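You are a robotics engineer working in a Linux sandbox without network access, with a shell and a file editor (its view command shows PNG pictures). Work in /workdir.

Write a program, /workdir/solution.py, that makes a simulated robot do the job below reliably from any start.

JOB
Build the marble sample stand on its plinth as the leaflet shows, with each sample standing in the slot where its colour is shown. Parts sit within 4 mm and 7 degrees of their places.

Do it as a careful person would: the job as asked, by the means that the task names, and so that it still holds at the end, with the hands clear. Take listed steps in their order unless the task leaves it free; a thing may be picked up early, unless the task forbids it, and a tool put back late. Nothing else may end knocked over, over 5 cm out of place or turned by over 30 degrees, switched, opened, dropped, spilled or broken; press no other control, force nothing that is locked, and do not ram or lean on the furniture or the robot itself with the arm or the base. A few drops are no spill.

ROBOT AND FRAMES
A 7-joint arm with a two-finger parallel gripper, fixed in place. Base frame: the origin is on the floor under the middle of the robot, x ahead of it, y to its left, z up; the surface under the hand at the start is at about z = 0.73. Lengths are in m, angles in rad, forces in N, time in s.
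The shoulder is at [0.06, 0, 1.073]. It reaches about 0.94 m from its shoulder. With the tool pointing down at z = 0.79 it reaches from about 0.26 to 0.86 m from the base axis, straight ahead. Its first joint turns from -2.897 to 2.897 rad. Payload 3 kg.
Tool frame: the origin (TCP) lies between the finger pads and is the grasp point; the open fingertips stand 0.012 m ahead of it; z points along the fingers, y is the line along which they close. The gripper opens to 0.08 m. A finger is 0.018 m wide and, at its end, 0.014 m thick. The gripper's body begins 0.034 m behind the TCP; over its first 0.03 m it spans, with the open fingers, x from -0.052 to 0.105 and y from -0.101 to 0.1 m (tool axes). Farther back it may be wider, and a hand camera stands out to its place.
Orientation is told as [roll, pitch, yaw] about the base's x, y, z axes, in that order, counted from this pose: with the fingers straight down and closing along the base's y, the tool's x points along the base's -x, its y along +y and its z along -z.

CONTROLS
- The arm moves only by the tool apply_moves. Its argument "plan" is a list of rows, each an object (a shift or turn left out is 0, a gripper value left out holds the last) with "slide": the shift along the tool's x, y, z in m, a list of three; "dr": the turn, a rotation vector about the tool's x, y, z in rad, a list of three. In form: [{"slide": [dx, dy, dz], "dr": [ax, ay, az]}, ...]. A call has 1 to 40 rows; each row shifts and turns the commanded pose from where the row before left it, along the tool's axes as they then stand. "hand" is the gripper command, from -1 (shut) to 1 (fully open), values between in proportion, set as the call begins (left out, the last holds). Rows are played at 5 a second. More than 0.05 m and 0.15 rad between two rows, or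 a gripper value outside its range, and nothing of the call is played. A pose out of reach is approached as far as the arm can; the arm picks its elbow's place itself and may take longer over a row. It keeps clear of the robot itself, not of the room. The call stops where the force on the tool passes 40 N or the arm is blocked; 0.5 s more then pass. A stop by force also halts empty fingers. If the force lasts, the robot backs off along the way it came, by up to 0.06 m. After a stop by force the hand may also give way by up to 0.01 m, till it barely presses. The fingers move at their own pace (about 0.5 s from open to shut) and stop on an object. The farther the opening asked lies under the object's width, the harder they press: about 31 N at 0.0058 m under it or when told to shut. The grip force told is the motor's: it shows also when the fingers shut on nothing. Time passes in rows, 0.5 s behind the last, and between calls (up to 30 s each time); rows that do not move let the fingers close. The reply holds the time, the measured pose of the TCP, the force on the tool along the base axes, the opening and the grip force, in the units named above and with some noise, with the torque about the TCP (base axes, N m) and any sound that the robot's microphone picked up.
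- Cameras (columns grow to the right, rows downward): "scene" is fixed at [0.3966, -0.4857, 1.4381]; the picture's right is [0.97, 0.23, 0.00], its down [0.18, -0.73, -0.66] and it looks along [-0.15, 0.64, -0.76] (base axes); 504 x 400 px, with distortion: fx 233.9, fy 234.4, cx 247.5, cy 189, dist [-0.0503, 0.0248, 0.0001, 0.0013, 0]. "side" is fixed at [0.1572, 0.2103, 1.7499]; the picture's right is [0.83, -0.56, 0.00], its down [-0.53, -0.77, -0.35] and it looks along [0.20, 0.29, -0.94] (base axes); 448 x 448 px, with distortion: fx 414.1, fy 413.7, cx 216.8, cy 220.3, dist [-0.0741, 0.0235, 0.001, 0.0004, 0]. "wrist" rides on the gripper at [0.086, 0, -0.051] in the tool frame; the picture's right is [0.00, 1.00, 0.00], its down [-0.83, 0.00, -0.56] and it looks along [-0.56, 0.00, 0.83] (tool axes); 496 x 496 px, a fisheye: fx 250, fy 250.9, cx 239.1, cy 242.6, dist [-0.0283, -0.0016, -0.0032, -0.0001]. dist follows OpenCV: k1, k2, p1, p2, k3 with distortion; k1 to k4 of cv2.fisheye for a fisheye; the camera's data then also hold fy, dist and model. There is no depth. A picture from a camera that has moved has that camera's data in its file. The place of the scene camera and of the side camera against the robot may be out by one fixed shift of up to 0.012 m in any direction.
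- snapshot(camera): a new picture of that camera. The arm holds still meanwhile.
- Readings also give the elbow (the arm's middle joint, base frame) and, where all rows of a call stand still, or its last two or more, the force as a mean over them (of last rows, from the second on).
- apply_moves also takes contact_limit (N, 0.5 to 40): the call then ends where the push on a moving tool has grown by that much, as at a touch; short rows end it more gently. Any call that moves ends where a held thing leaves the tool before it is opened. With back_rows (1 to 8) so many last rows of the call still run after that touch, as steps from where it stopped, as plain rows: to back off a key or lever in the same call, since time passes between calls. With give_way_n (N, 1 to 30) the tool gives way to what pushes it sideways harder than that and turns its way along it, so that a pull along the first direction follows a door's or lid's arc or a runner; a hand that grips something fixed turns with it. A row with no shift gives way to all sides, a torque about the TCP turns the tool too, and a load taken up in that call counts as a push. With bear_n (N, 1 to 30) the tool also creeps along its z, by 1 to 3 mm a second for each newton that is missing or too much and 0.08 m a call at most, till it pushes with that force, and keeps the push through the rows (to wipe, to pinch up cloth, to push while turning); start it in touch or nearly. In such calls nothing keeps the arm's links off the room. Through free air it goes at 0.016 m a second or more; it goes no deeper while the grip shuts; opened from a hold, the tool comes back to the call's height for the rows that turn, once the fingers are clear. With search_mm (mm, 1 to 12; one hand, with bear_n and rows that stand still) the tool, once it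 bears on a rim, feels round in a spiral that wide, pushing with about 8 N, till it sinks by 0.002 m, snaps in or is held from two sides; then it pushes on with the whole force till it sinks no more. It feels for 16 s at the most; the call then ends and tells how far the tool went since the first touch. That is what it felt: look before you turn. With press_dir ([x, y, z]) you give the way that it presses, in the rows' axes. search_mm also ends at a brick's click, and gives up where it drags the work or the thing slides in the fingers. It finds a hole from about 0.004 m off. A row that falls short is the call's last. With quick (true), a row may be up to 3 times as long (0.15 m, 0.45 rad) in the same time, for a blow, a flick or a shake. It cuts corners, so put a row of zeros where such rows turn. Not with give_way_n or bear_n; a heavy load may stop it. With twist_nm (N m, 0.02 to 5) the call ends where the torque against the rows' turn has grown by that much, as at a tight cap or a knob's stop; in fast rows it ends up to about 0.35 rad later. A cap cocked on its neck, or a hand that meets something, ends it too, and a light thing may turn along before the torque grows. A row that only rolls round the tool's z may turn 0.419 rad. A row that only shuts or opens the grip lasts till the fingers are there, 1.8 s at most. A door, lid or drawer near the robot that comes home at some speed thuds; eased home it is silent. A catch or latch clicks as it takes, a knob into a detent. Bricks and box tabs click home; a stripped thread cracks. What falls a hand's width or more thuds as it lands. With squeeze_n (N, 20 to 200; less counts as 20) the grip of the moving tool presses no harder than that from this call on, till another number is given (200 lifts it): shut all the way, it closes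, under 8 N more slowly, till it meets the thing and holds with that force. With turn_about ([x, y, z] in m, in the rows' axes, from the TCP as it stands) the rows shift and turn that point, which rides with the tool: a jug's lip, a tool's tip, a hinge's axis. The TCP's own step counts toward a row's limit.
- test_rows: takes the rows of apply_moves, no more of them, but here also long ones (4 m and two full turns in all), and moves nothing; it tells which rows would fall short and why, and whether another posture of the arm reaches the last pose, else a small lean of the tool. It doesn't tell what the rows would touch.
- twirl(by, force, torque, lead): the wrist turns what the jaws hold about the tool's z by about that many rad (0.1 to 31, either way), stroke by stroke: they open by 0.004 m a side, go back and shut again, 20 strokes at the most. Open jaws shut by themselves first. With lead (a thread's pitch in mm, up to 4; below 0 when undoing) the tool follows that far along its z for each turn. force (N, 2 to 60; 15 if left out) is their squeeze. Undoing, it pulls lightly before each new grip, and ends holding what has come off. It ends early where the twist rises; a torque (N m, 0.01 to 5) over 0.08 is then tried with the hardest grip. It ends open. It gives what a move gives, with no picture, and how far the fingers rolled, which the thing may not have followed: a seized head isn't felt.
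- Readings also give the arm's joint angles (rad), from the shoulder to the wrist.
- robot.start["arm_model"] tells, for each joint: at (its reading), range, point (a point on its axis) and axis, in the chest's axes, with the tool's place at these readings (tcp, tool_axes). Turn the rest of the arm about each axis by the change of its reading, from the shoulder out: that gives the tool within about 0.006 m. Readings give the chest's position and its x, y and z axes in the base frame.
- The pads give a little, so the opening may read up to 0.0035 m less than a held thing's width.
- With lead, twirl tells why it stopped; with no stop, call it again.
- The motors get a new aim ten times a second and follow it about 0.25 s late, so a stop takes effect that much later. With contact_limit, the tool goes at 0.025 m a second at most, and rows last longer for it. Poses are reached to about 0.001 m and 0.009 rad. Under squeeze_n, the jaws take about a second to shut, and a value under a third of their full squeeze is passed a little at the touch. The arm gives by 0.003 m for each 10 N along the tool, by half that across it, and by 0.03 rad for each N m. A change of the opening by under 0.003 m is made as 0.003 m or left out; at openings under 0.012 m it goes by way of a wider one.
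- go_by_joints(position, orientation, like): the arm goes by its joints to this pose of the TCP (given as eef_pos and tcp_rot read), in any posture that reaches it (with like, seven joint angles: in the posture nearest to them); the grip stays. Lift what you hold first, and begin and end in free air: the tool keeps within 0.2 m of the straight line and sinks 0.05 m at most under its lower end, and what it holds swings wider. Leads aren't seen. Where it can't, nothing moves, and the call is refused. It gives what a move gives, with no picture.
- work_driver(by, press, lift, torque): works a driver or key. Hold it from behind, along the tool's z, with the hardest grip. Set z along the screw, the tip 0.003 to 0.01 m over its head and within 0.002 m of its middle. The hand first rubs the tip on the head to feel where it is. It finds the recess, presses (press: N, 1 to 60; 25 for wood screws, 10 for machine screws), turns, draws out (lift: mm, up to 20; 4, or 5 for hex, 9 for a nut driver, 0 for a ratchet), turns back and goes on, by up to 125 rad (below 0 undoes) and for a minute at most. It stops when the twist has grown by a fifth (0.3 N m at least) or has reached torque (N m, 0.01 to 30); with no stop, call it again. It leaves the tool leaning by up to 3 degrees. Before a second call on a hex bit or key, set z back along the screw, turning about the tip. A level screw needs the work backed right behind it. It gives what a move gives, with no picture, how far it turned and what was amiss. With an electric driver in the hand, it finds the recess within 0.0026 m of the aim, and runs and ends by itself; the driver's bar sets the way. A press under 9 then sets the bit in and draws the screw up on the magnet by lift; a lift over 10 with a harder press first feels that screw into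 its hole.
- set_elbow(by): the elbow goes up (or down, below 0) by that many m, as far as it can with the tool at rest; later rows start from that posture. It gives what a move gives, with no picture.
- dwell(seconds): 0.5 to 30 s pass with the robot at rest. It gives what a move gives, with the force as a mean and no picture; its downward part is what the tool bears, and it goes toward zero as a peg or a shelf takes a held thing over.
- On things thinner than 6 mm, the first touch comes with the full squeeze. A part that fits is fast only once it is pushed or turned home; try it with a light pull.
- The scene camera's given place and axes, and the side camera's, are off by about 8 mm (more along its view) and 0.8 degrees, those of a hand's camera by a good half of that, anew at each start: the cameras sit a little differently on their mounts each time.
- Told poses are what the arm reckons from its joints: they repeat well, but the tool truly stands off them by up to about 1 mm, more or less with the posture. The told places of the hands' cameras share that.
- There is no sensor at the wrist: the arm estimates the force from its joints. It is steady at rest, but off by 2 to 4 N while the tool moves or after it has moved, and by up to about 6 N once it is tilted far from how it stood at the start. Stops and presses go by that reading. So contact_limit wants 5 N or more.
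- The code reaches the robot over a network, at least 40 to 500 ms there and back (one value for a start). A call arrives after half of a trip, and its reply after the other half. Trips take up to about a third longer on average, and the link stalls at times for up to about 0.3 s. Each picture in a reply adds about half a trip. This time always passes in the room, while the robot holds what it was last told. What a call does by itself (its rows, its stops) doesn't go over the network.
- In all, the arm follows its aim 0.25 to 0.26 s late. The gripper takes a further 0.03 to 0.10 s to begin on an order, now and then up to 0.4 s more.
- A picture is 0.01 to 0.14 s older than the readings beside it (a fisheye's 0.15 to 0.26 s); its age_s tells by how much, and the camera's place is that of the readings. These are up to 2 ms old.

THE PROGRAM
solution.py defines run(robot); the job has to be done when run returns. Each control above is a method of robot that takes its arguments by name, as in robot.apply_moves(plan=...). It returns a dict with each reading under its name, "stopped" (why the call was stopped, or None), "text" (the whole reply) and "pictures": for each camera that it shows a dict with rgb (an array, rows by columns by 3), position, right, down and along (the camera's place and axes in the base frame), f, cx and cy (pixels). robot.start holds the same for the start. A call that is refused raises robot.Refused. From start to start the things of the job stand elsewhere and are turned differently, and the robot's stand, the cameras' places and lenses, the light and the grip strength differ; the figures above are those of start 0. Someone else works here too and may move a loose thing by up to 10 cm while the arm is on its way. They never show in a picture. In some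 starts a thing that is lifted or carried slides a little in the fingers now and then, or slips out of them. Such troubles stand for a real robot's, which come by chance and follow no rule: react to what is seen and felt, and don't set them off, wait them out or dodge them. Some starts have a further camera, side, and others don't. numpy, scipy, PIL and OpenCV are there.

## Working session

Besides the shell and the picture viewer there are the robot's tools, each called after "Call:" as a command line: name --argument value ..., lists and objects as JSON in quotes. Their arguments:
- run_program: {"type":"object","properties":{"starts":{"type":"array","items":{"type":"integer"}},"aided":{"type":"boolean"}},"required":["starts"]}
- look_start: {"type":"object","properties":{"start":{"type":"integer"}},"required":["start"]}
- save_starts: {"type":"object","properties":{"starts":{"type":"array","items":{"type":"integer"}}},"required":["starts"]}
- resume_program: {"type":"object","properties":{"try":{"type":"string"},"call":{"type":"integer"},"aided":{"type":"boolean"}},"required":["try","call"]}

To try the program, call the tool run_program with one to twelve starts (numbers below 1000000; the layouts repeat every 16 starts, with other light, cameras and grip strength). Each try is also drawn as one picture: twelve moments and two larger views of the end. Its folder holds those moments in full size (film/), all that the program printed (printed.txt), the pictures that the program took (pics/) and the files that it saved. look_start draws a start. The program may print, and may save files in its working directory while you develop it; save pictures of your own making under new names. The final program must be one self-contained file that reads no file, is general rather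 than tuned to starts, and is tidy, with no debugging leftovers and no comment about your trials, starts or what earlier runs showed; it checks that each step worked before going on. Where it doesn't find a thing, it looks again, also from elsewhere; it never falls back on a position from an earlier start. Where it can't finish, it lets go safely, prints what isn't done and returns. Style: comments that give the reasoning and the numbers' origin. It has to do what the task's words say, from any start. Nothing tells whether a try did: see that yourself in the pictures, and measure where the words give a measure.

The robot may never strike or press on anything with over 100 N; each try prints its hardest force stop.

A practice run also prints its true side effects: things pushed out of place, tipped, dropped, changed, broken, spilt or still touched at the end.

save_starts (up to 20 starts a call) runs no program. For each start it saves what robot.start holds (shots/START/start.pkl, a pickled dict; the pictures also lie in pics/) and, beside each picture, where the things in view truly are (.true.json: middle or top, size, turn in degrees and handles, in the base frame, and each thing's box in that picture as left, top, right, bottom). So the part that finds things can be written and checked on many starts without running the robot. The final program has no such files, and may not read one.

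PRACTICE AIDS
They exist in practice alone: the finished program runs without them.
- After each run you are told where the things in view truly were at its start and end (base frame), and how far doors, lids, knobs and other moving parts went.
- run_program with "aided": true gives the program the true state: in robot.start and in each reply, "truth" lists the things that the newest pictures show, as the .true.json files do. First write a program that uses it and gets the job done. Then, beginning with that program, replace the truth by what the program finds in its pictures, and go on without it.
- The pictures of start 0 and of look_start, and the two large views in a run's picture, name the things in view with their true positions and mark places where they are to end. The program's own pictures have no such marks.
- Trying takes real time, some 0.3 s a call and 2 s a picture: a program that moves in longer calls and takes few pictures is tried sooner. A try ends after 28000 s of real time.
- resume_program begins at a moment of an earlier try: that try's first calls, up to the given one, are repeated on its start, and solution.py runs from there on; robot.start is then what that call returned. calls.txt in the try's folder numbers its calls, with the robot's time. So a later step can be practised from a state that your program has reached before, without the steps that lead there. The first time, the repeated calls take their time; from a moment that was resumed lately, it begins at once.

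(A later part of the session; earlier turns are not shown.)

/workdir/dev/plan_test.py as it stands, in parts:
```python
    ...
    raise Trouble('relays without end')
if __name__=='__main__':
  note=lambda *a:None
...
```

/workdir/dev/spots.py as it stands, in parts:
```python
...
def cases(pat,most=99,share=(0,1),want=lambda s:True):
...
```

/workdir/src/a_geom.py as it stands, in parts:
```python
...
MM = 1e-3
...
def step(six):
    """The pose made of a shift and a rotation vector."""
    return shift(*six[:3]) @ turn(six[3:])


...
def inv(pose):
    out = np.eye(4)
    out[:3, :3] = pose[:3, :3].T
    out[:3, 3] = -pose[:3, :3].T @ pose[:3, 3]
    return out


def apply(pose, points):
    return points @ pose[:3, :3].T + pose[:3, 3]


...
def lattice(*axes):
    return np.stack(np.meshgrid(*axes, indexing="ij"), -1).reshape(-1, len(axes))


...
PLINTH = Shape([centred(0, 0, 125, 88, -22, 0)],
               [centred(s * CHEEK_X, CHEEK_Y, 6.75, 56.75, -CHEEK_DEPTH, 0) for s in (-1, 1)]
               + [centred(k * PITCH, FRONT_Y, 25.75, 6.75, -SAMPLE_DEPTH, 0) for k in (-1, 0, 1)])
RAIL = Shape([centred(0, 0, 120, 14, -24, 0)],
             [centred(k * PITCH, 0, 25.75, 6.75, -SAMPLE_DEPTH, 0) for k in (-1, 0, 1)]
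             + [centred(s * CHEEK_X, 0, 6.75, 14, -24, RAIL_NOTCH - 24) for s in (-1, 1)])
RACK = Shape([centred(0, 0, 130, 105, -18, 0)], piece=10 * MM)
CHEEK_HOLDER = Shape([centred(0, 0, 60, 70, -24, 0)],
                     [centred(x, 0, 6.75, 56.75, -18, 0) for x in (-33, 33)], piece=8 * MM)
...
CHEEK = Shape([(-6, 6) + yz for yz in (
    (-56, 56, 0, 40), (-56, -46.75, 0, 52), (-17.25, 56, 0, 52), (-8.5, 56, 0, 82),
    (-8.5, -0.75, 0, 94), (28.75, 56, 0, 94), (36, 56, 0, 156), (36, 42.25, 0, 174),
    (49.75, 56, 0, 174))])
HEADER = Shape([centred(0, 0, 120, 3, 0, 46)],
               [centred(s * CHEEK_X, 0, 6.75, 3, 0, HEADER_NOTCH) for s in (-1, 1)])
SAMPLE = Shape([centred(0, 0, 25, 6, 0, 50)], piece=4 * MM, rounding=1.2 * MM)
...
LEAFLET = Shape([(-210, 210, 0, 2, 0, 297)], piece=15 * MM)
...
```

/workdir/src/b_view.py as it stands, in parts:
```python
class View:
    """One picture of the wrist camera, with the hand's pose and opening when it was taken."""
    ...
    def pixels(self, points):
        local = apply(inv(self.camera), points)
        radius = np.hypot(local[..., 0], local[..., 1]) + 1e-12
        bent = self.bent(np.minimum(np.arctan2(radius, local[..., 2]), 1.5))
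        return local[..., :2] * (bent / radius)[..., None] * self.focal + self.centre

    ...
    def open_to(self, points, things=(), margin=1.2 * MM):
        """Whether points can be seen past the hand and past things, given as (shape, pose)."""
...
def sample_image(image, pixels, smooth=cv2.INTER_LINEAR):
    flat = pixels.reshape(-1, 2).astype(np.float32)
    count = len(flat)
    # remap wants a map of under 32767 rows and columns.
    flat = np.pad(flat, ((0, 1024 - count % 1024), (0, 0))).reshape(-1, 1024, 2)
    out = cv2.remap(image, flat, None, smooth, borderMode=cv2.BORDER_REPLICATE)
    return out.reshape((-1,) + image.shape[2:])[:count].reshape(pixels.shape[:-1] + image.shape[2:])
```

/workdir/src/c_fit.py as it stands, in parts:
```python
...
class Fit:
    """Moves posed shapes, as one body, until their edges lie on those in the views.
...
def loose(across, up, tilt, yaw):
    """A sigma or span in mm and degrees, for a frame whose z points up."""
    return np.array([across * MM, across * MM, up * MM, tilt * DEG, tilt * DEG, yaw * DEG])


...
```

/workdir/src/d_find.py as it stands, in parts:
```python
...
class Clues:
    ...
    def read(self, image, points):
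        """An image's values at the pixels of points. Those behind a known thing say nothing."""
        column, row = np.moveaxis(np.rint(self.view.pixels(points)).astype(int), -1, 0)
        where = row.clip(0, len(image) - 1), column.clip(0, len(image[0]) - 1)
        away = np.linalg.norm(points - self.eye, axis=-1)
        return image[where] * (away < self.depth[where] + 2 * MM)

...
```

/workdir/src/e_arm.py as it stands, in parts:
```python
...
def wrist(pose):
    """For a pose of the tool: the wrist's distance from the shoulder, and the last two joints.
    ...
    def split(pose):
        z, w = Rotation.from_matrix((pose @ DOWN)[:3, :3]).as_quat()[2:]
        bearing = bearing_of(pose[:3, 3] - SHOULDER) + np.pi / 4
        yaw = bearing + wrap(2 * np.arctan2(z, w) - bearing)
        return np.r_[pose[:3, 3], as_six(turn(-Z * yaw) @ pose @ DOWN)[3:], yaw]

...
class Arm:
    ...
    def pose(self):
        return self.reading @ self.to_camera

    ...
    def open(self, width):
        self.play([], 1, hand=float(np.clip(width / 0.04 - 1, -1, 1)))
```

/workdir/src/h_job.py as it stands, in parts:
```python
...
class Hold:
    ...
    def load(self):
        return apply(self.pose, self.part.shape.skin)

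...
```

View /workdir/pics/t.png

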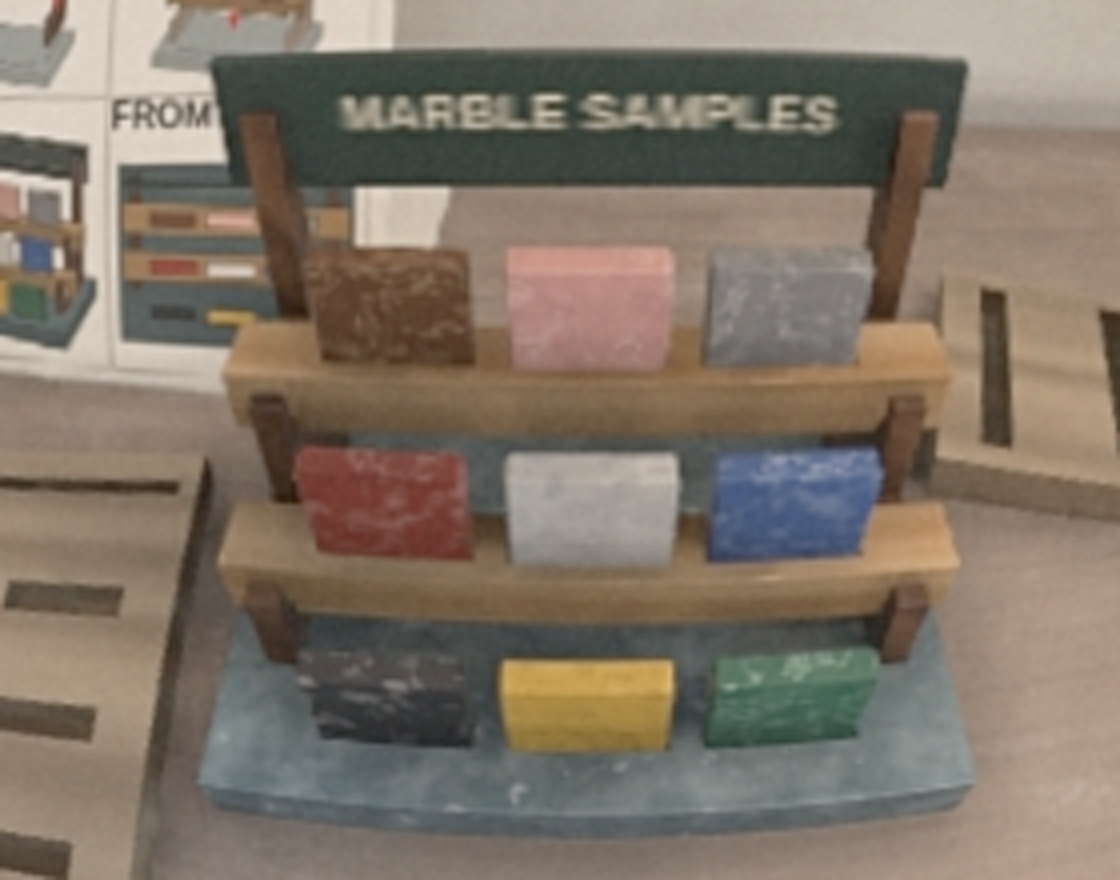

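View /workdir/pics/t2.png

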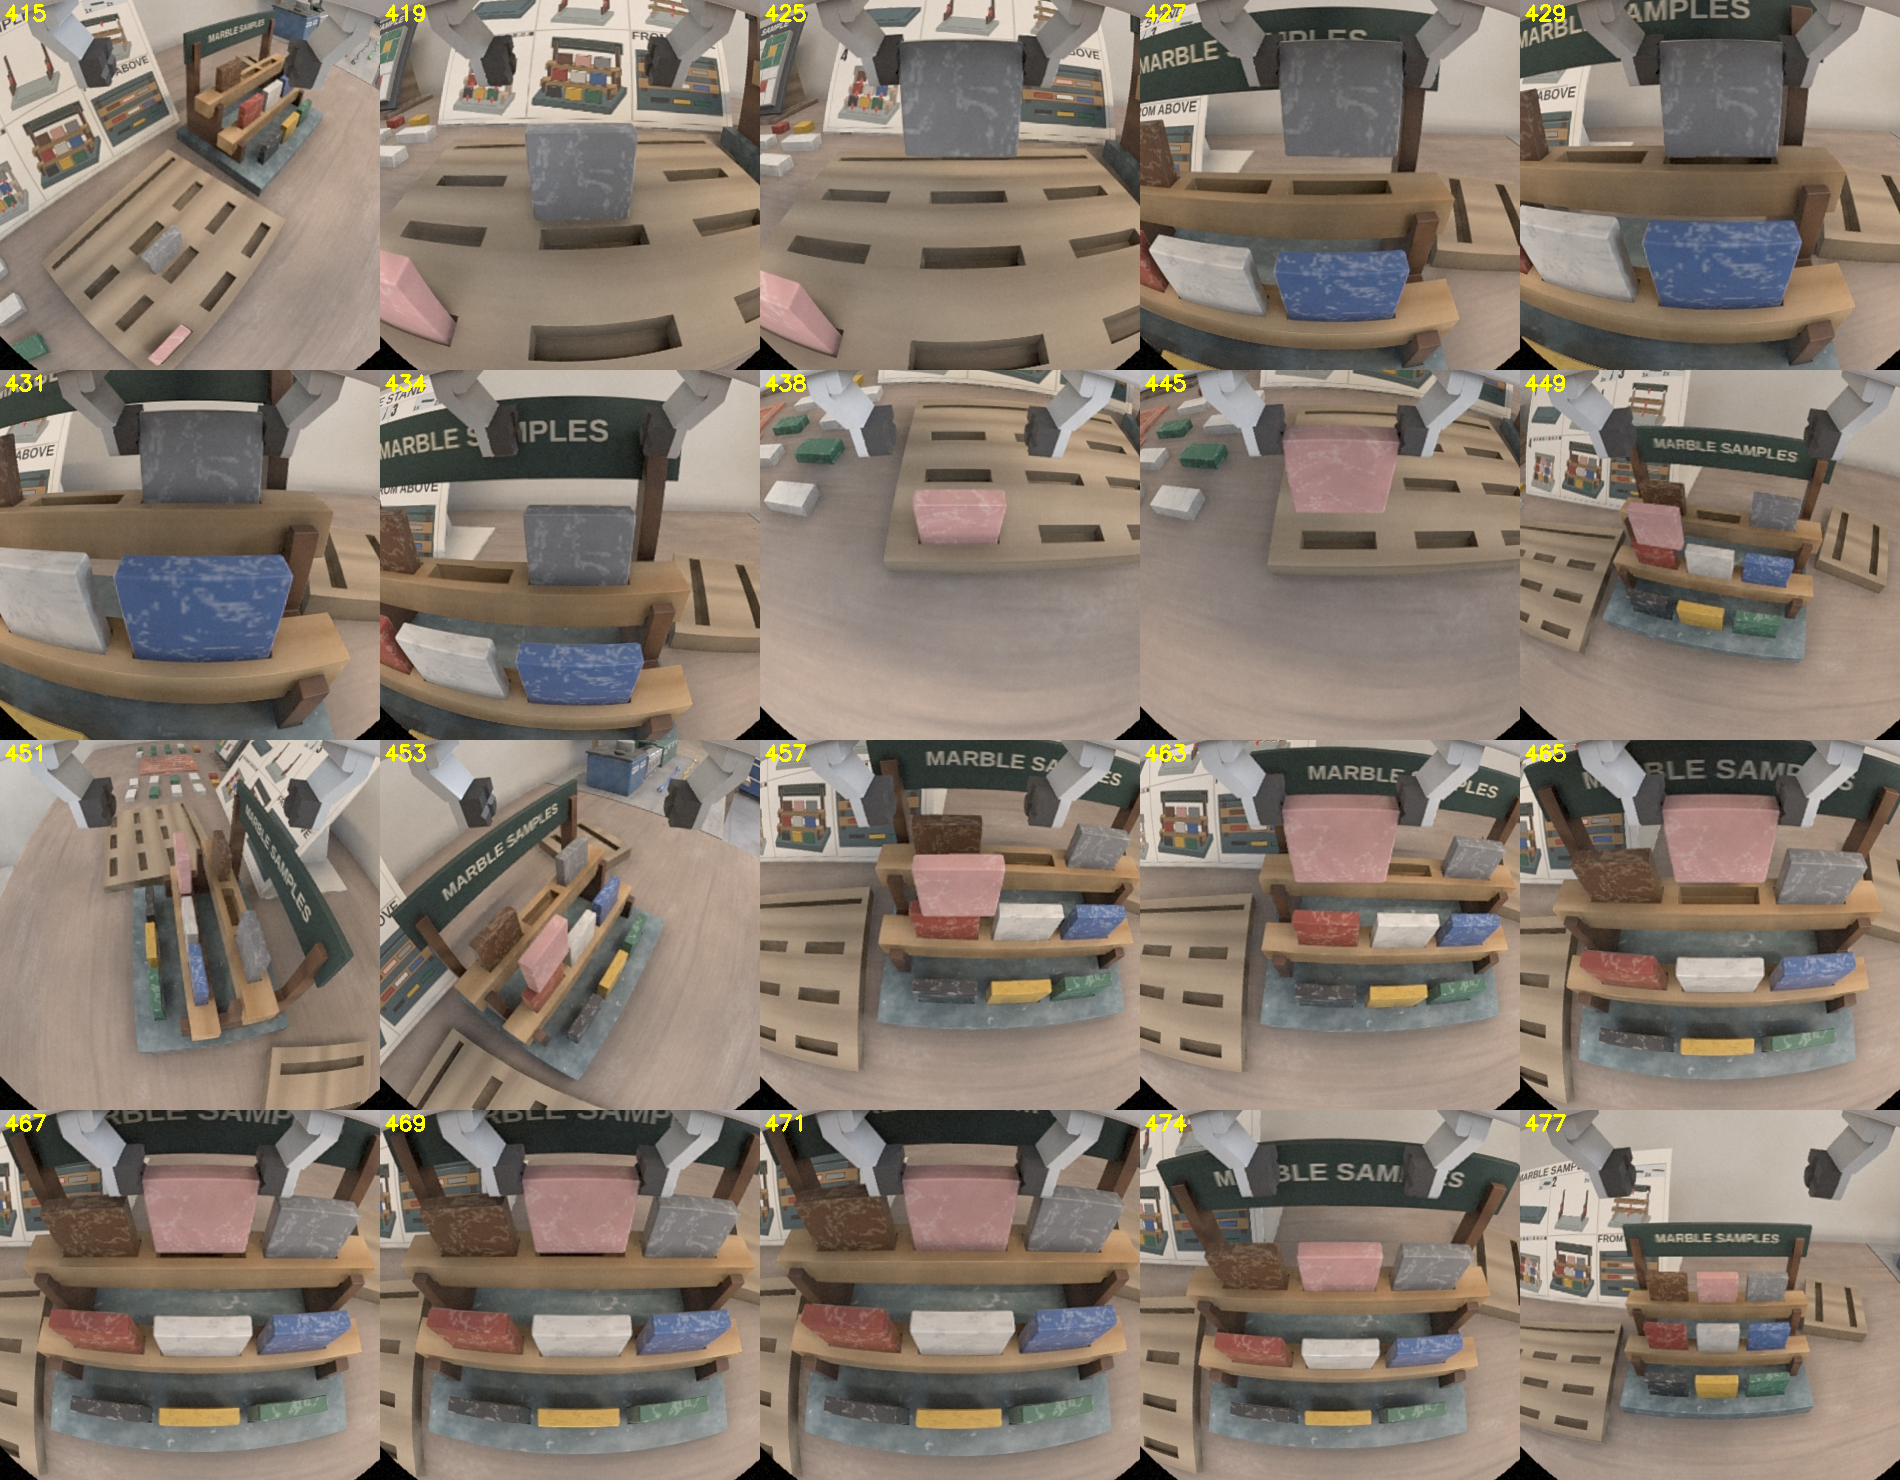

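```bash
cd /workdir && cat dev/check.py | head -40 && python - <<'E'
import pickle,glob,os
n=0;slips=0
for d in sorted(glob.glob('runs/0[12]*')):
    if not os.path.exists(d+'/log.pkl') or not os.path.exists(d+'/notes.txt'): continue
    N=open(d+'/notes.txt').read()
    tr=[l for l in N.splitlines() if 'TROUBLE' in l and 'sample' in l and ('left the tool' in l or 'slipped' in l)]
    if not tr: continue
    L=pickle.load(open(d+'/log.pkl','rb'))
    last={}
    for nm,k,r in L:
        for t in r.get('truth',[]) or []:
            if 'marble sample' in t['name']: last[t['name']]=t
    odd=[(k.split()[0],t['tilt'],t['yaw'],t['centre'][2]) for k,t in last.items() if t['tilt']>7]
    print(d[5:],len(tr),odd)
E
```

```text
exec(open('/workdir/dev/lib.py').read())
# usage: check.py RUN : final errors from the last truth, slides and slips seen in the truth
T={'black':(-62,-58,765),'yellow':(0,-58,765),'green':(62,-58,765),'red':(-62,-12,807),'white':(0,-12,807),'blue':(62,-12,807),'brown':(-62,34,849),'pink':(0,34,849),'grey':(62,34,849),'header':(0,66,903)}
def tool(r):
    R=np.eye(4);R[:3,:3]=Rotation.from_euler('xyz',r['tcp_rot']).as_matrix();return shift(*r['eef_pos'])@R@DOWN
for d in sorted(glob.glob('/workdir/runs/%03d_start*'%int(sys.argv[1])),key=lambda d:int(d.split('start')[-1])):
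    L=pickle.load(open(d+'/log.pkl','rb'));ev=[];ref=None;n0=0
    for i,(n,k,r) in enumerate(L):
        if 'eef_pos' not in r or 'truth' not in r: continue
        if k.get('hand',0)>-1 and 'hand' in k: ref=None
        if r.get('stopped') and 'left the tool' in r['stopped']:
            t=[t for t in r['truth'] if t['name']==nm];t=min(t,key=lambda t:np.linalg.norm(np.array(t['centre'])-r['eef_pos'])) if t else {}
            ev.append('[%d] SLIP %s (+%d calls, up %.0f) -> %s tilt %s'%(i,nm.split()[0],i-n0,(r['eef_pos'][2]-z0)*1000,t.get('centre'),t.get('tilt')));ref=None
        if k.get('hand')==-1 and r['grip_width']>.003:
            t=min([t for t in r['truth'] if 'holder' not in t['name'] and 'plinth' not in t['name']],key=lambda t:np.linalg.norm(np.array(t['centre'])-r['eef_pos']))
            nm=t['name'];ref=apply(inv(tool(r)),np.array(t['centre']));n0=i;z0=r['eef_pos'][2];tl=t['tilt']
        elif ref is not None:
            ts=[t for t in r['truth'] if t['name']==nm]
            if ts:
                ps=[apply(inv(tool(r)),np.array(t['centre'])) for t in ts];j=np.argmin([np.linalg.norm(p-ref) for p in ps]);p=ps[j]
                if np.linalg.norm(p-ref)>.002 and np.linalg.norm(p-ref)<.05:
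                    ev.append('[%d] slide %s (+%d%s) %s tilt %s>%s'%(i,nm.split()[0],i-n0,' feel' if 'contact_limit' in k else '',((p-ref)*1000).round(1),tl,ts[j]['tilt']));ref=p
                tl=ts[j]['tilt']
    last={}
    for n,k,r in L[-6:]:
        for t in r.get('truth',[]): last.setdefault(t['name'],{})[tuple(np.round(t['centre'],2))]=t
    bad=[];worst=0
    if 'stand plinth' in last:
        p=list(last['stand plinth'].values())[-1];F=inv(shift(*p['centre'][:2])@turn(Z*p['yaw']*DEG))
        for nm,want in [(k,[v]) for k,v in T.items()]+[('stepped',[(-104,20,823),(104,20,823)]),('rail',[(0,-12,782),(0,34,824)])]:
            got=[apply(F,np.array(t['centre']))*1000 for n,ts in last.items() if nm in n for t in ts.values()]
            for w in want:
                e=min([np.linalg.norm(g-w) for g in got],default=99)
                if e>4: bad.append(nm)
                else: worst=max(worst,e)
    N=open(d+'/notes.txt').read()
    print(d.split('/')[-1],'calls',len(L),'worst %.1f'%worst,'BAD' if bad else 'ok',len(bad) or '','downs',N.count('] down '),'troubles',N.count('TROUBLE'))
    for e in ev: print('    ',e)
014_start57 1 []
017_start35 3 []
017_start60 2 []
017_start61 1 []
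021_start112 1 [('pink', 90, -137.0, 0.849)]
021_start131 2 [('blue', 90, -137.0, 0.777)]
022_start122 4 [('blue', 90, -157.0, 0.736), ('grey', 90, -35.0, 0.849)]
022_start123 7 [('green', 180, -90.0, 0.765), ('brown', 90, 164.0, 0.777), ('grey', 90, -138.0, 0.849)]
022_start124 5 [('black', 90, 50.0, 0.765), ('yellow', 90, 50.0, 0.765), ('red', 180, 135.0, 0.807)]
022_start125 7 []
022_start126 4 [('black', 90, 47.0, 0.765), ('blue', 90, -138.0, 0.807)]
022_start127 6 [('yellow', 180, -45.0, 0.765)]
022_start128 1 [('green', 180, -45.0, 0.765)]
022_start129 5 [('red', 90, 177.0, 0.807), ('brown', 90, -179.0, 0.849)]
025_start162 3 []
025_start163 4 []
025_start166 1 []
025_start169 1 []
025_start170 1 []
026_start169 1 []
```

```bash
cd /workdir && for s in 202 206; do echo == $s; cat runs/027_start$s/printed.txt | cut -c1-200; done; python - <<'E'
import cv2,glob,numpy as np
F=sorted(glob.glob('runs/027_start202/pics/*wrist.png'))
print([f[-13:-10] for f in F[:50]])
ims=[cv2.putText(np.ascontiguousarray(cv2.resize(((cv2.imread(f)[::-1,::-1]/255.)**.7*255).astype(np.uint8),(300,300))),f[-13:-10],(4,20),0,.7,(0,255,255),2) for f in F[16:46]]
cv2.imwrite('pics/t2.png',np.vstack([np.hstack(ims[r:r+6]) for r in range(0,30,6)]))
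E
```

```text
== 202
The right cheek: the arm fell short of its aim.
The stand is built, and every part was seen in its place.
== 206
The centre sample of the middle row: it does not come up.
The centre sample of the back row: it does not come up.
The stand is built, and every part was seen in its place.
['000', '002', '005', '007', '010', '012', '015', '017', '020', '026', '033', '036', '038', '041', '047', '051', '056', '063', '066', '068', '070', '076', '080', '082', '088', '092', '094', '100', '104', '106', '112', '125', '128', '130', '135', '142', '144', '146', '148', '154', '157', '162', '168', '170', '173', '181', '185', '189', '195', '198']
```

View /workdir/pics/t2.png

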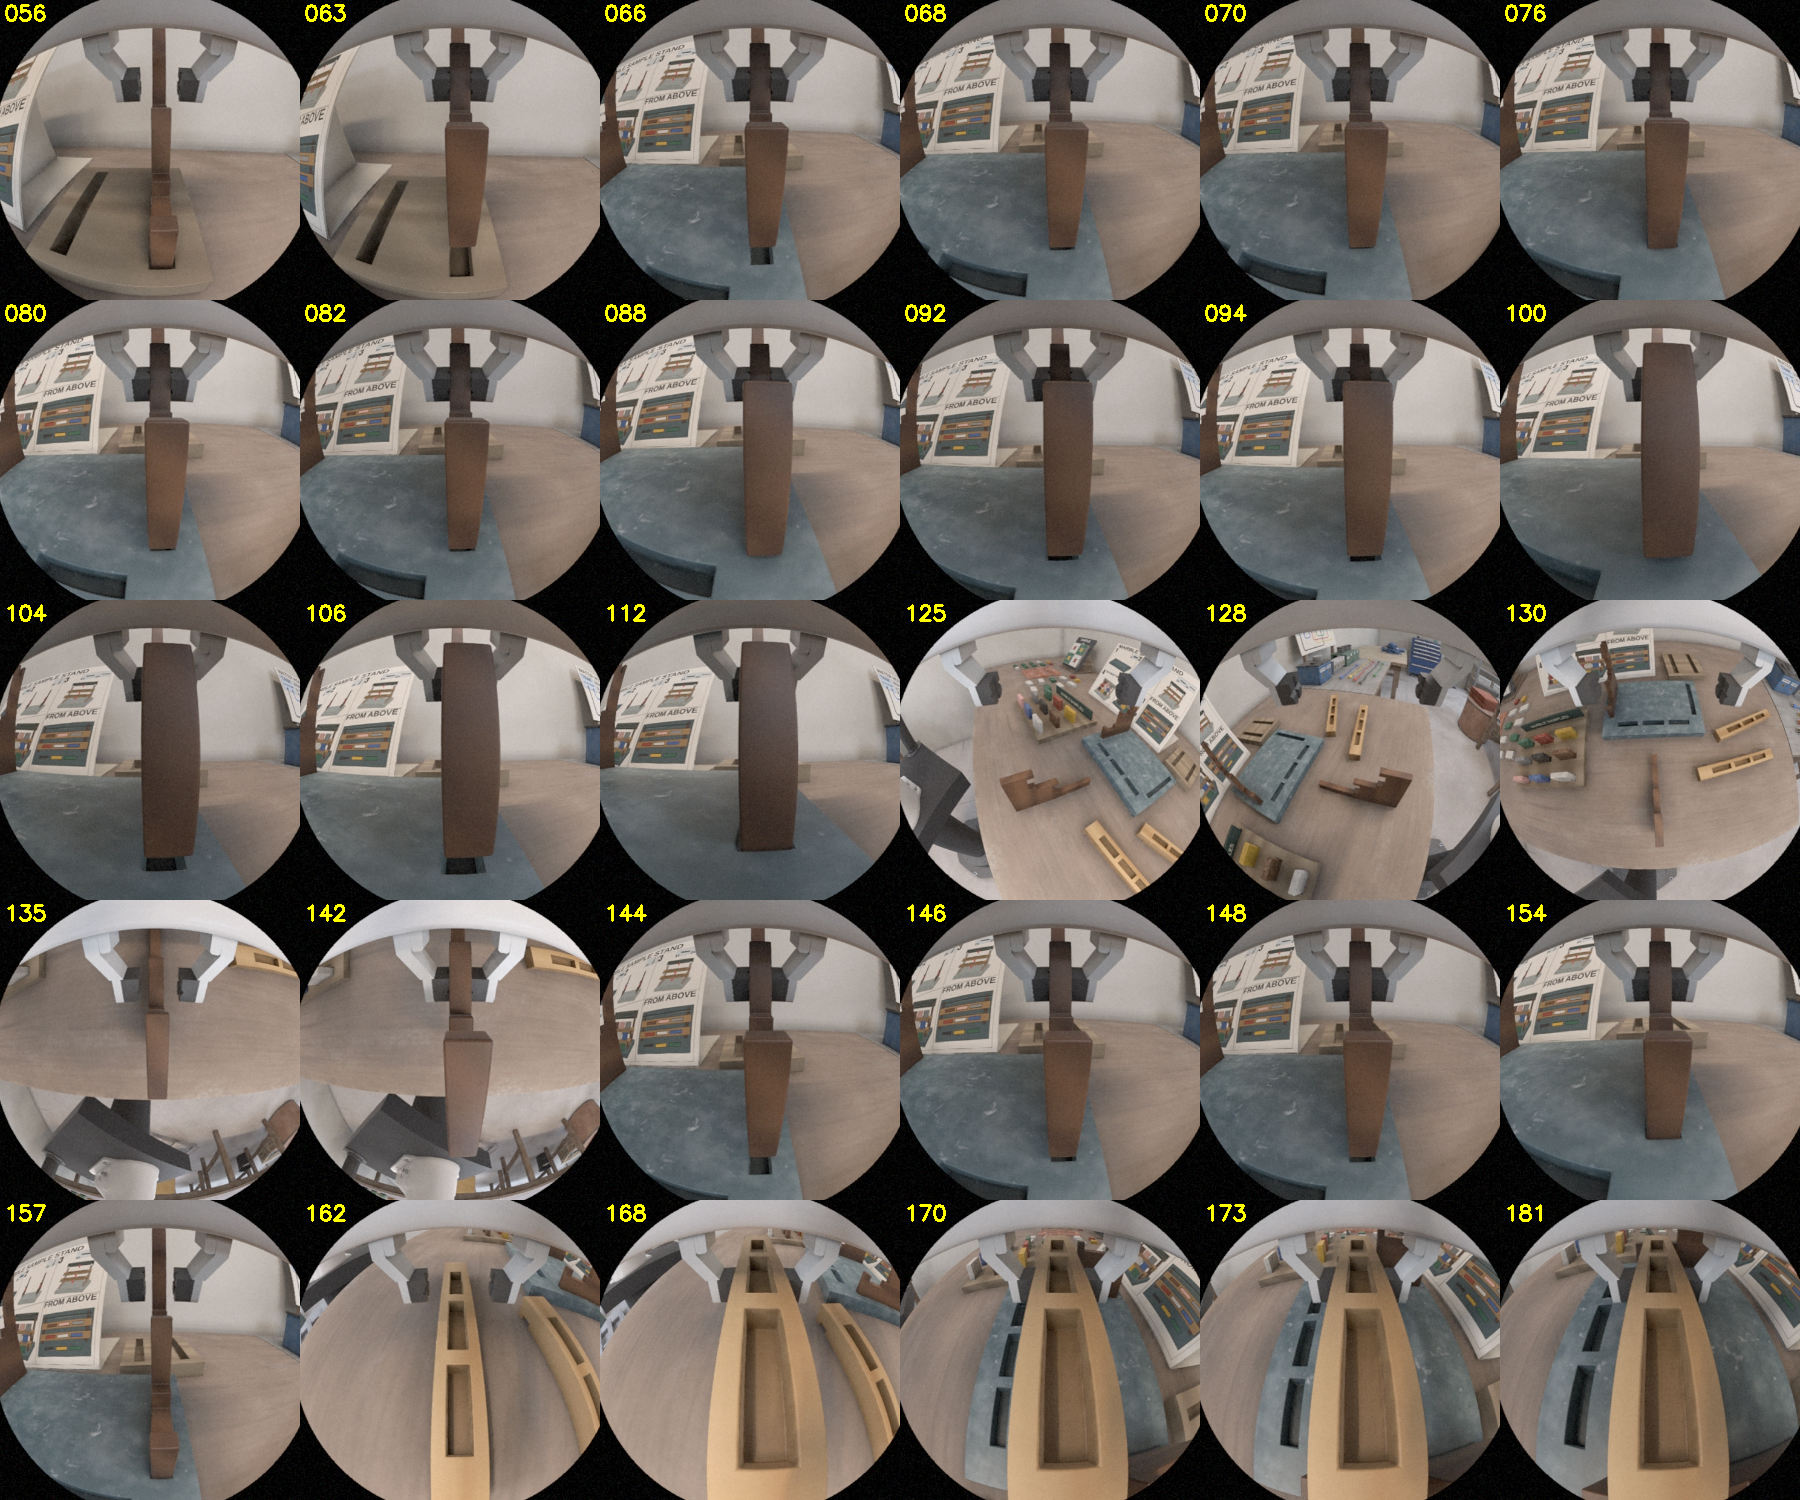

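```bash
cd /workdir && cat > dev/vein_test.py <<'E'
import sys; A=sys.argv[1:]; sys.argv=['x']
exec(open('/workdir/dev/spots.py').read().split("if __name__")[0])
import re
# collects, for each logged fall of a sample: the reference view, the search views, the pose that the program took, and the final tilt
out=[];share=tuple(map(int,A[0].split('/')));n=0
for pat in A[1:]:
  for name,s,b,vs,part,t in cases(pat,2,(0,1),lambda s:len(s['views'])>1 and 'sample' in s['part'] and s['i']<900):
    d='/workdir/runs/'+name;N=open(d+'/notes.txt').read().splitlines()
    f=[l for l in N if l.startswith('[%d] found '%s['i'])]
    if not f or t is None: continue
    n+=1
    if n%share[1]!=share[0]: continue
    L=pickle.load(open(d+'/log.pkl','rb'))
    sx=np.array(eval(re.findall(r'\[[^\[\]]*\]',f[-1])[1]));pose=step(sx*loose(1,1,1,1))
    if np.linalg.norm(apply(pose,SAMPLE.centre)-t['centre'])>.005: continue
    g=[k for k,l in enumerate(N) if '] grip '+part.name in l][0]
    idx=int([l for l in N[g:] if '] follow rack' in l or '] refit' in l][0][1:].split(']')[0])
    if idx>s['i']: continue
    p=dict(L[idx][2]['pictures']['wrist']);p['rgb']=cv2.imdecode(p['rgb'],1)
    v=View(p,L[idx][2]['grip_width'],inv(vs[0].told)@vs[0].camera)
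    home=part.home[0].pose@part.home[1]
    fit=Fit([v],[(SAMPLE,home)],home,loose(3,2,.3,1),span=loose(2,0,0,0))
    # the close view before the next grip
    nx=[k for k,l in enumerate(N) if '] grip '+part.name in l and int(l[1:].split(']')[0])>=s['i']]
    close=None
    if nx:
        c=[l for l in N[nx[0]:] if '] follow rack' in l or '] refit' in l]
        if c:
            j=int(c[0][1:].split(']')[0]);p=dict(L[j][2]['pictures']['wrist']);p['rgb']=cv2.imdecode(p['rgb'],1)
            close=View(p,L[j][2]['grip_width'],inv(vs[0].told)@vs[0].camera)
    last=[x for nm,k,r in L for x in r.get('truth',[]) or [] if x['name']==t['name']][-1]
    for w in vs+[v]+[close]*bool(close): w.rgb=w.rgb.astype(np.uint8);w.light=None
    out.append(dict(name=name,i=s['i'],t=t,last=last,ref=v,refpose=fit.pose,refmerit=fit.merit,views=vs,pose=pose,close=close,
        others=[(o.name,o.pose) for o in b.others(part)]))
    print(name,s['i'],t['name'][:6],t['tilt'],t['yaw'],'->',last['tilt'],'%.2f'%fit.merit,flush=True)
pickle.dump(out,open('/tmp/veins%d.pkl'%share[0],'wb'))
E
(python dev/vein_test.py 0/2 021 022 023 024 025 026 > /tmp/v0.txt 2>&1 &); python dev/vein_test.py 1/2 021 022 023 024 025 026 > /tmp/v1.txt 2>&1; sleep 5; cat /tmp/v0.txt /tmp/v1.txt | sort | cut -c1-150 | tail -80
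```

```text
             ~~~~~~~~~^^^^^^^^^^^^^^
             ~~~~~~~~~^^^^^^^^^^^^^^
    v=View(p,L[idx][2]['grip_width'],inv(vs[0].told)@vs[0].camera)
    v=View(p,L[idx][2]['grip_width'],inv(vs[0].told)@vs[0].camera)
  File "/workdir/dev/vein_test.py", line 20, in <module>
  File "/workdir/dev/vein_test.py", line 20, in <module>
KeyError: 'grip_width'
KeyError: 'grip_width'
Traceback (most recent call last):
Traceback (most recent call last):
```

```bash
cd /workdir && sed -i "s/L\[idx\]\[2\]\['grip_width'\]/L[idx-1][2]['grip_width']/; s/L\[j\]\[2\]\['grip_width'\]/L[j-1][2]['grip_width']/" dev/vein_test.py && (python dev/vein_test.py 0/2 021 022 023 024 025 026 > /tmp/v0.txt 2>&1 &); cd /workdir; python dev/vein_test.py 1/2 021 022 023 024 025 026 > /tmp/v1.txt 2>&1; sleep 5; cat /tmp/v0.txt /tmp/v1.txt | sort | cut -c1-150 | tail -80
```

```text
      ~~~~~~~~~~~~~~~~~~~~~~~~~~~~~~~~~~~~~~~~~~~~~~~~~~~~~~~^^^
      ~~~~~~~~~~~~~~~~~~~~~~~~~~~~~~~~~~~~~~~~~~~~~~~~~~~~~~~^^^
    g=[k for k,l in enumerate(N) if '] grip '+part.name in l][0]
    g=[k for k,l in enumerate(N) if '] grip '+part.name in l][0]
  File "/workdir/dev/vein_test.py", line 16, in <module>
  File "/workdir/dev/vein_test.py", line 16, in <module>
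021_start112 529 pink m 98 -97.0 -> 90 0.63
021_start112 548 pink m 90 -46.0 -> 90 0.63
021_start112 567 pink m 90 -136.0 -> 90 0.63
021_start131 208 yellow 0 0.0 -> 0 0.66
021_start143 215 yellow 0 45.0 -> 0 0.66
022_start122 171 black  0 -40.0 -> 0 0.65
022_start122 268 blue m 90 -157.0 -> 90 0.62
022_start122 274 blue m 90 -157.0 -> 90 0.62
022_start122 309 brown  0 -40.0 -> 0 0.49
022_start122 349 grey m 59 -42.0 -> 90 0.43
022_start123 163 black  0 -81.0 -> 0 0.62
022_start123 202 green  130 -90.0 -> 180 0.59
022_start123 259 yellow 0 -81.0 -> 0 0.69
022_start123 316 blue m 0 -81.0 -> 0 0.58
022_start123 353 white  0 -81.0 -> 0 0.58
022_start124 165 black  61 -39.0 -> 90 0.58
022_start124 185 black  90 135.0 -> 90 0.58
022_start124 225 green  21 -45.0 -> 0 0.56
022_start124 245 green  0 -135.0 -> 0 0.56
022_start124 288 yellow 90 -44.0 -> 90 0.66
022_start124 329 red ma 164 139.0 -> 180 0.62
022_start124 366 blue m 0 -41.0 -> 0 0.60
022_start125 161 black  75 -113.0 -> 0 0.60
022_start125 171 black  75 -113.0 -> 0 0.60
022_start125 191 black  0 -1.0 -> 0 0.60
022_start125 250 yellow 18 -114.0 -> 0 0.46
022_start125 290 red ma 24 -108.0 -> 0 0.17
022_start125 330 blue m 53 -114.0 -> 0 0.61
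022_start125 350 blue m 0 180.0 -> 0 0.61
022_start125 387 white  0 -101.0 -> 0 0.62
022_start125 417 brown  18 -114.0 -> 0 0.20
022_start125 455 grey m 0 -104.0 -> 0 0.58
022_start125 498 pink m 0 -103.0 -> 0 0.56
022_start126 171 black  90 -138.0 -> 90 0.63
022_start126 190 black  90 134.0 -> 90 0.63
022_start126 209 black  90 -46.0 -> 90 0.63
022_start126 252 green  0 -47.0 -> 0 0.65
022_start126 309 red ma 0 -45.0 -> 0 0.63
022_start126 328 blue m 51 -51.0 -> 90 0.61
022_start126 348 blue m 90 -45.0 -> 90 0.61
022_start127 161 black  0 -37.0 -> 0 0.60
022_start127 204 green  0 -37.0 -> 0 0.64
022_start127 242 yellow 90 -37.0 -> 180 0.63
022_start127 261 yellow 90 45.0 -> 180 0.63
022_start127 280 yellow 180 -134.0 -> 180 0.63
022_start127 319 red ma 0 -46.0 -> 0 0.46
022_start127 354 blue m 0 -37.0 -> 0 0.60
022_start127 395 white  0 -39.0 -> 0 0.57
022_start128 187 green  90 -50.0 -> 180 0.67
022_start128 206 green  90 -90.0 -> 180 0.67
022_start129 225 red ma 90 -175.0 -> 90 0.61
022_start129 242 red ma 90 180.0 -> 90 0.61
022_start129 285 blue m 0 -92.0 -> 0 0.61
022_start129 340 brown  90 -99.0 -> 90 0.57
022_start129 376 grey m 0 -96.0 -> 0 0.54
IndexError: list index out of range
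IndexError: list index out of range
Traceback (most recent call last):
Traceback (most recent call last):
```

```bash
cd /workdir && python - <<'E'
s=open('dev/vein_test.py').read()
s=s.replace("    g=[k for k,l in enumerate(N) if '] grip '+part.name in l][0]\n","    g=[k for k,l in enumerate(N) if '] grip '+part.name in l]\n    if not g: continue\n    g=g[0]\n")
open('dev/vein_test.py','w').write(s)
E
(python dev/vein_test.py 0/2 021 022 023 024 025 026 > /tmp/v0.txt 2>&1 &); python dev/vein_test.py 1/2 021 022 023 024 025 026 > /tmp/v1.txt 2>&1; sleep 8; cat /tmp/v0.txt /tmp/v1.txt | wc -l; grep -i error /tmp/v?.txt; cat > dev/vein2.py <<'E'
exec(open('/workdir/dev/lib.py').read())
C=sorted(sum([pickle.load(open('/tmp/veins%d.pkl'%k,'rb')) for k in (0,1)],[]),key=lambda c:(c['name'],c['i']))
for c in C:
    for v in c['views']+[c['ref']]+[c['close']]*bool(c['close']): v.rgb=v.rgb.astype(np.float32);v.light=(v.rgb/255)**2.2
SH=lambda n:PLINTH if 'plinth' in n else RACK if n=='rack' else CHEEK_HOLDER if n=='holder' else LEAFLET if n=='leaflet' else CHEEK if 'cheek' in n else RAIL if 'rail' in n else HEADER if n=='header' else SAMPLE
def rect(v,pose,others,res=.5):
    eye=apply(inv(pose),v.camera[:3,3]);ax=np.arange(-25,25.01,res)
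    P=apply(pose,lattice(ax,[6*np.sign(eye[1])],ax+25)*MM)
    im=sample_image(v.rgb,v.pixels(P),cv2.INTER_CUBIC).reshape(len(ax),len(ax),3).transpose(1,0,2)[::-1]
    m=v.open_to(P,others).reshape(len(ax),-1).T[::-1]
    g=im.mean(2);med=np.median(g[m]) if m.any() else 1
    out=(np.log((g+8)/(med+8))*400+128).clip(0,255);out[~m]=0
    out=np.dstack([out]*3).astype(np.uint8);out[:3]=(0,255,0) if eye[1]<0 else (255,0,0)
    return np.pad(out,((2,2),(2,2),(0,0)))
if __name__=='__main__':
    rows=[]
    for c in C:
        if c['t']['tilt']<30: continue
        O=[(SH(n),p) for n,p in c['others']]
        ims=[rect(c['ref'],c['refpose'],O)]+[rect(v,c['pose'],O) for v in c['views']]
        if c['close']: ims.append(rect(c['close'],c['pose'],O))
        ims+=[np.zeros_like(ims[0])]*(5-len(ims));r=np.hstack(ims)
        r=np.vstack([np.zeros((14,r.shape[1],3),np.uint8),r]);cv2.putText(r,'%s %d %s %d>%d'%(c['name'],c['i'],c['t']['name'][:6],c['t']['tilt'],c['last']['tilt']),(2,11),0,.4,(255,255,0))
        rows.append(r)
    rows=rows[:30]
    while len(rows)%3: rows.append(np.zeros_like(rows[0]))
    cv2.imwrite('/workdir/pics/t.png',np.vstack([np.hstack(rows[k:k+3]) for k in range(0,len(rows),3)])[:,:,::-1])
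E
python dev/vein2.py
```

```text
72
```

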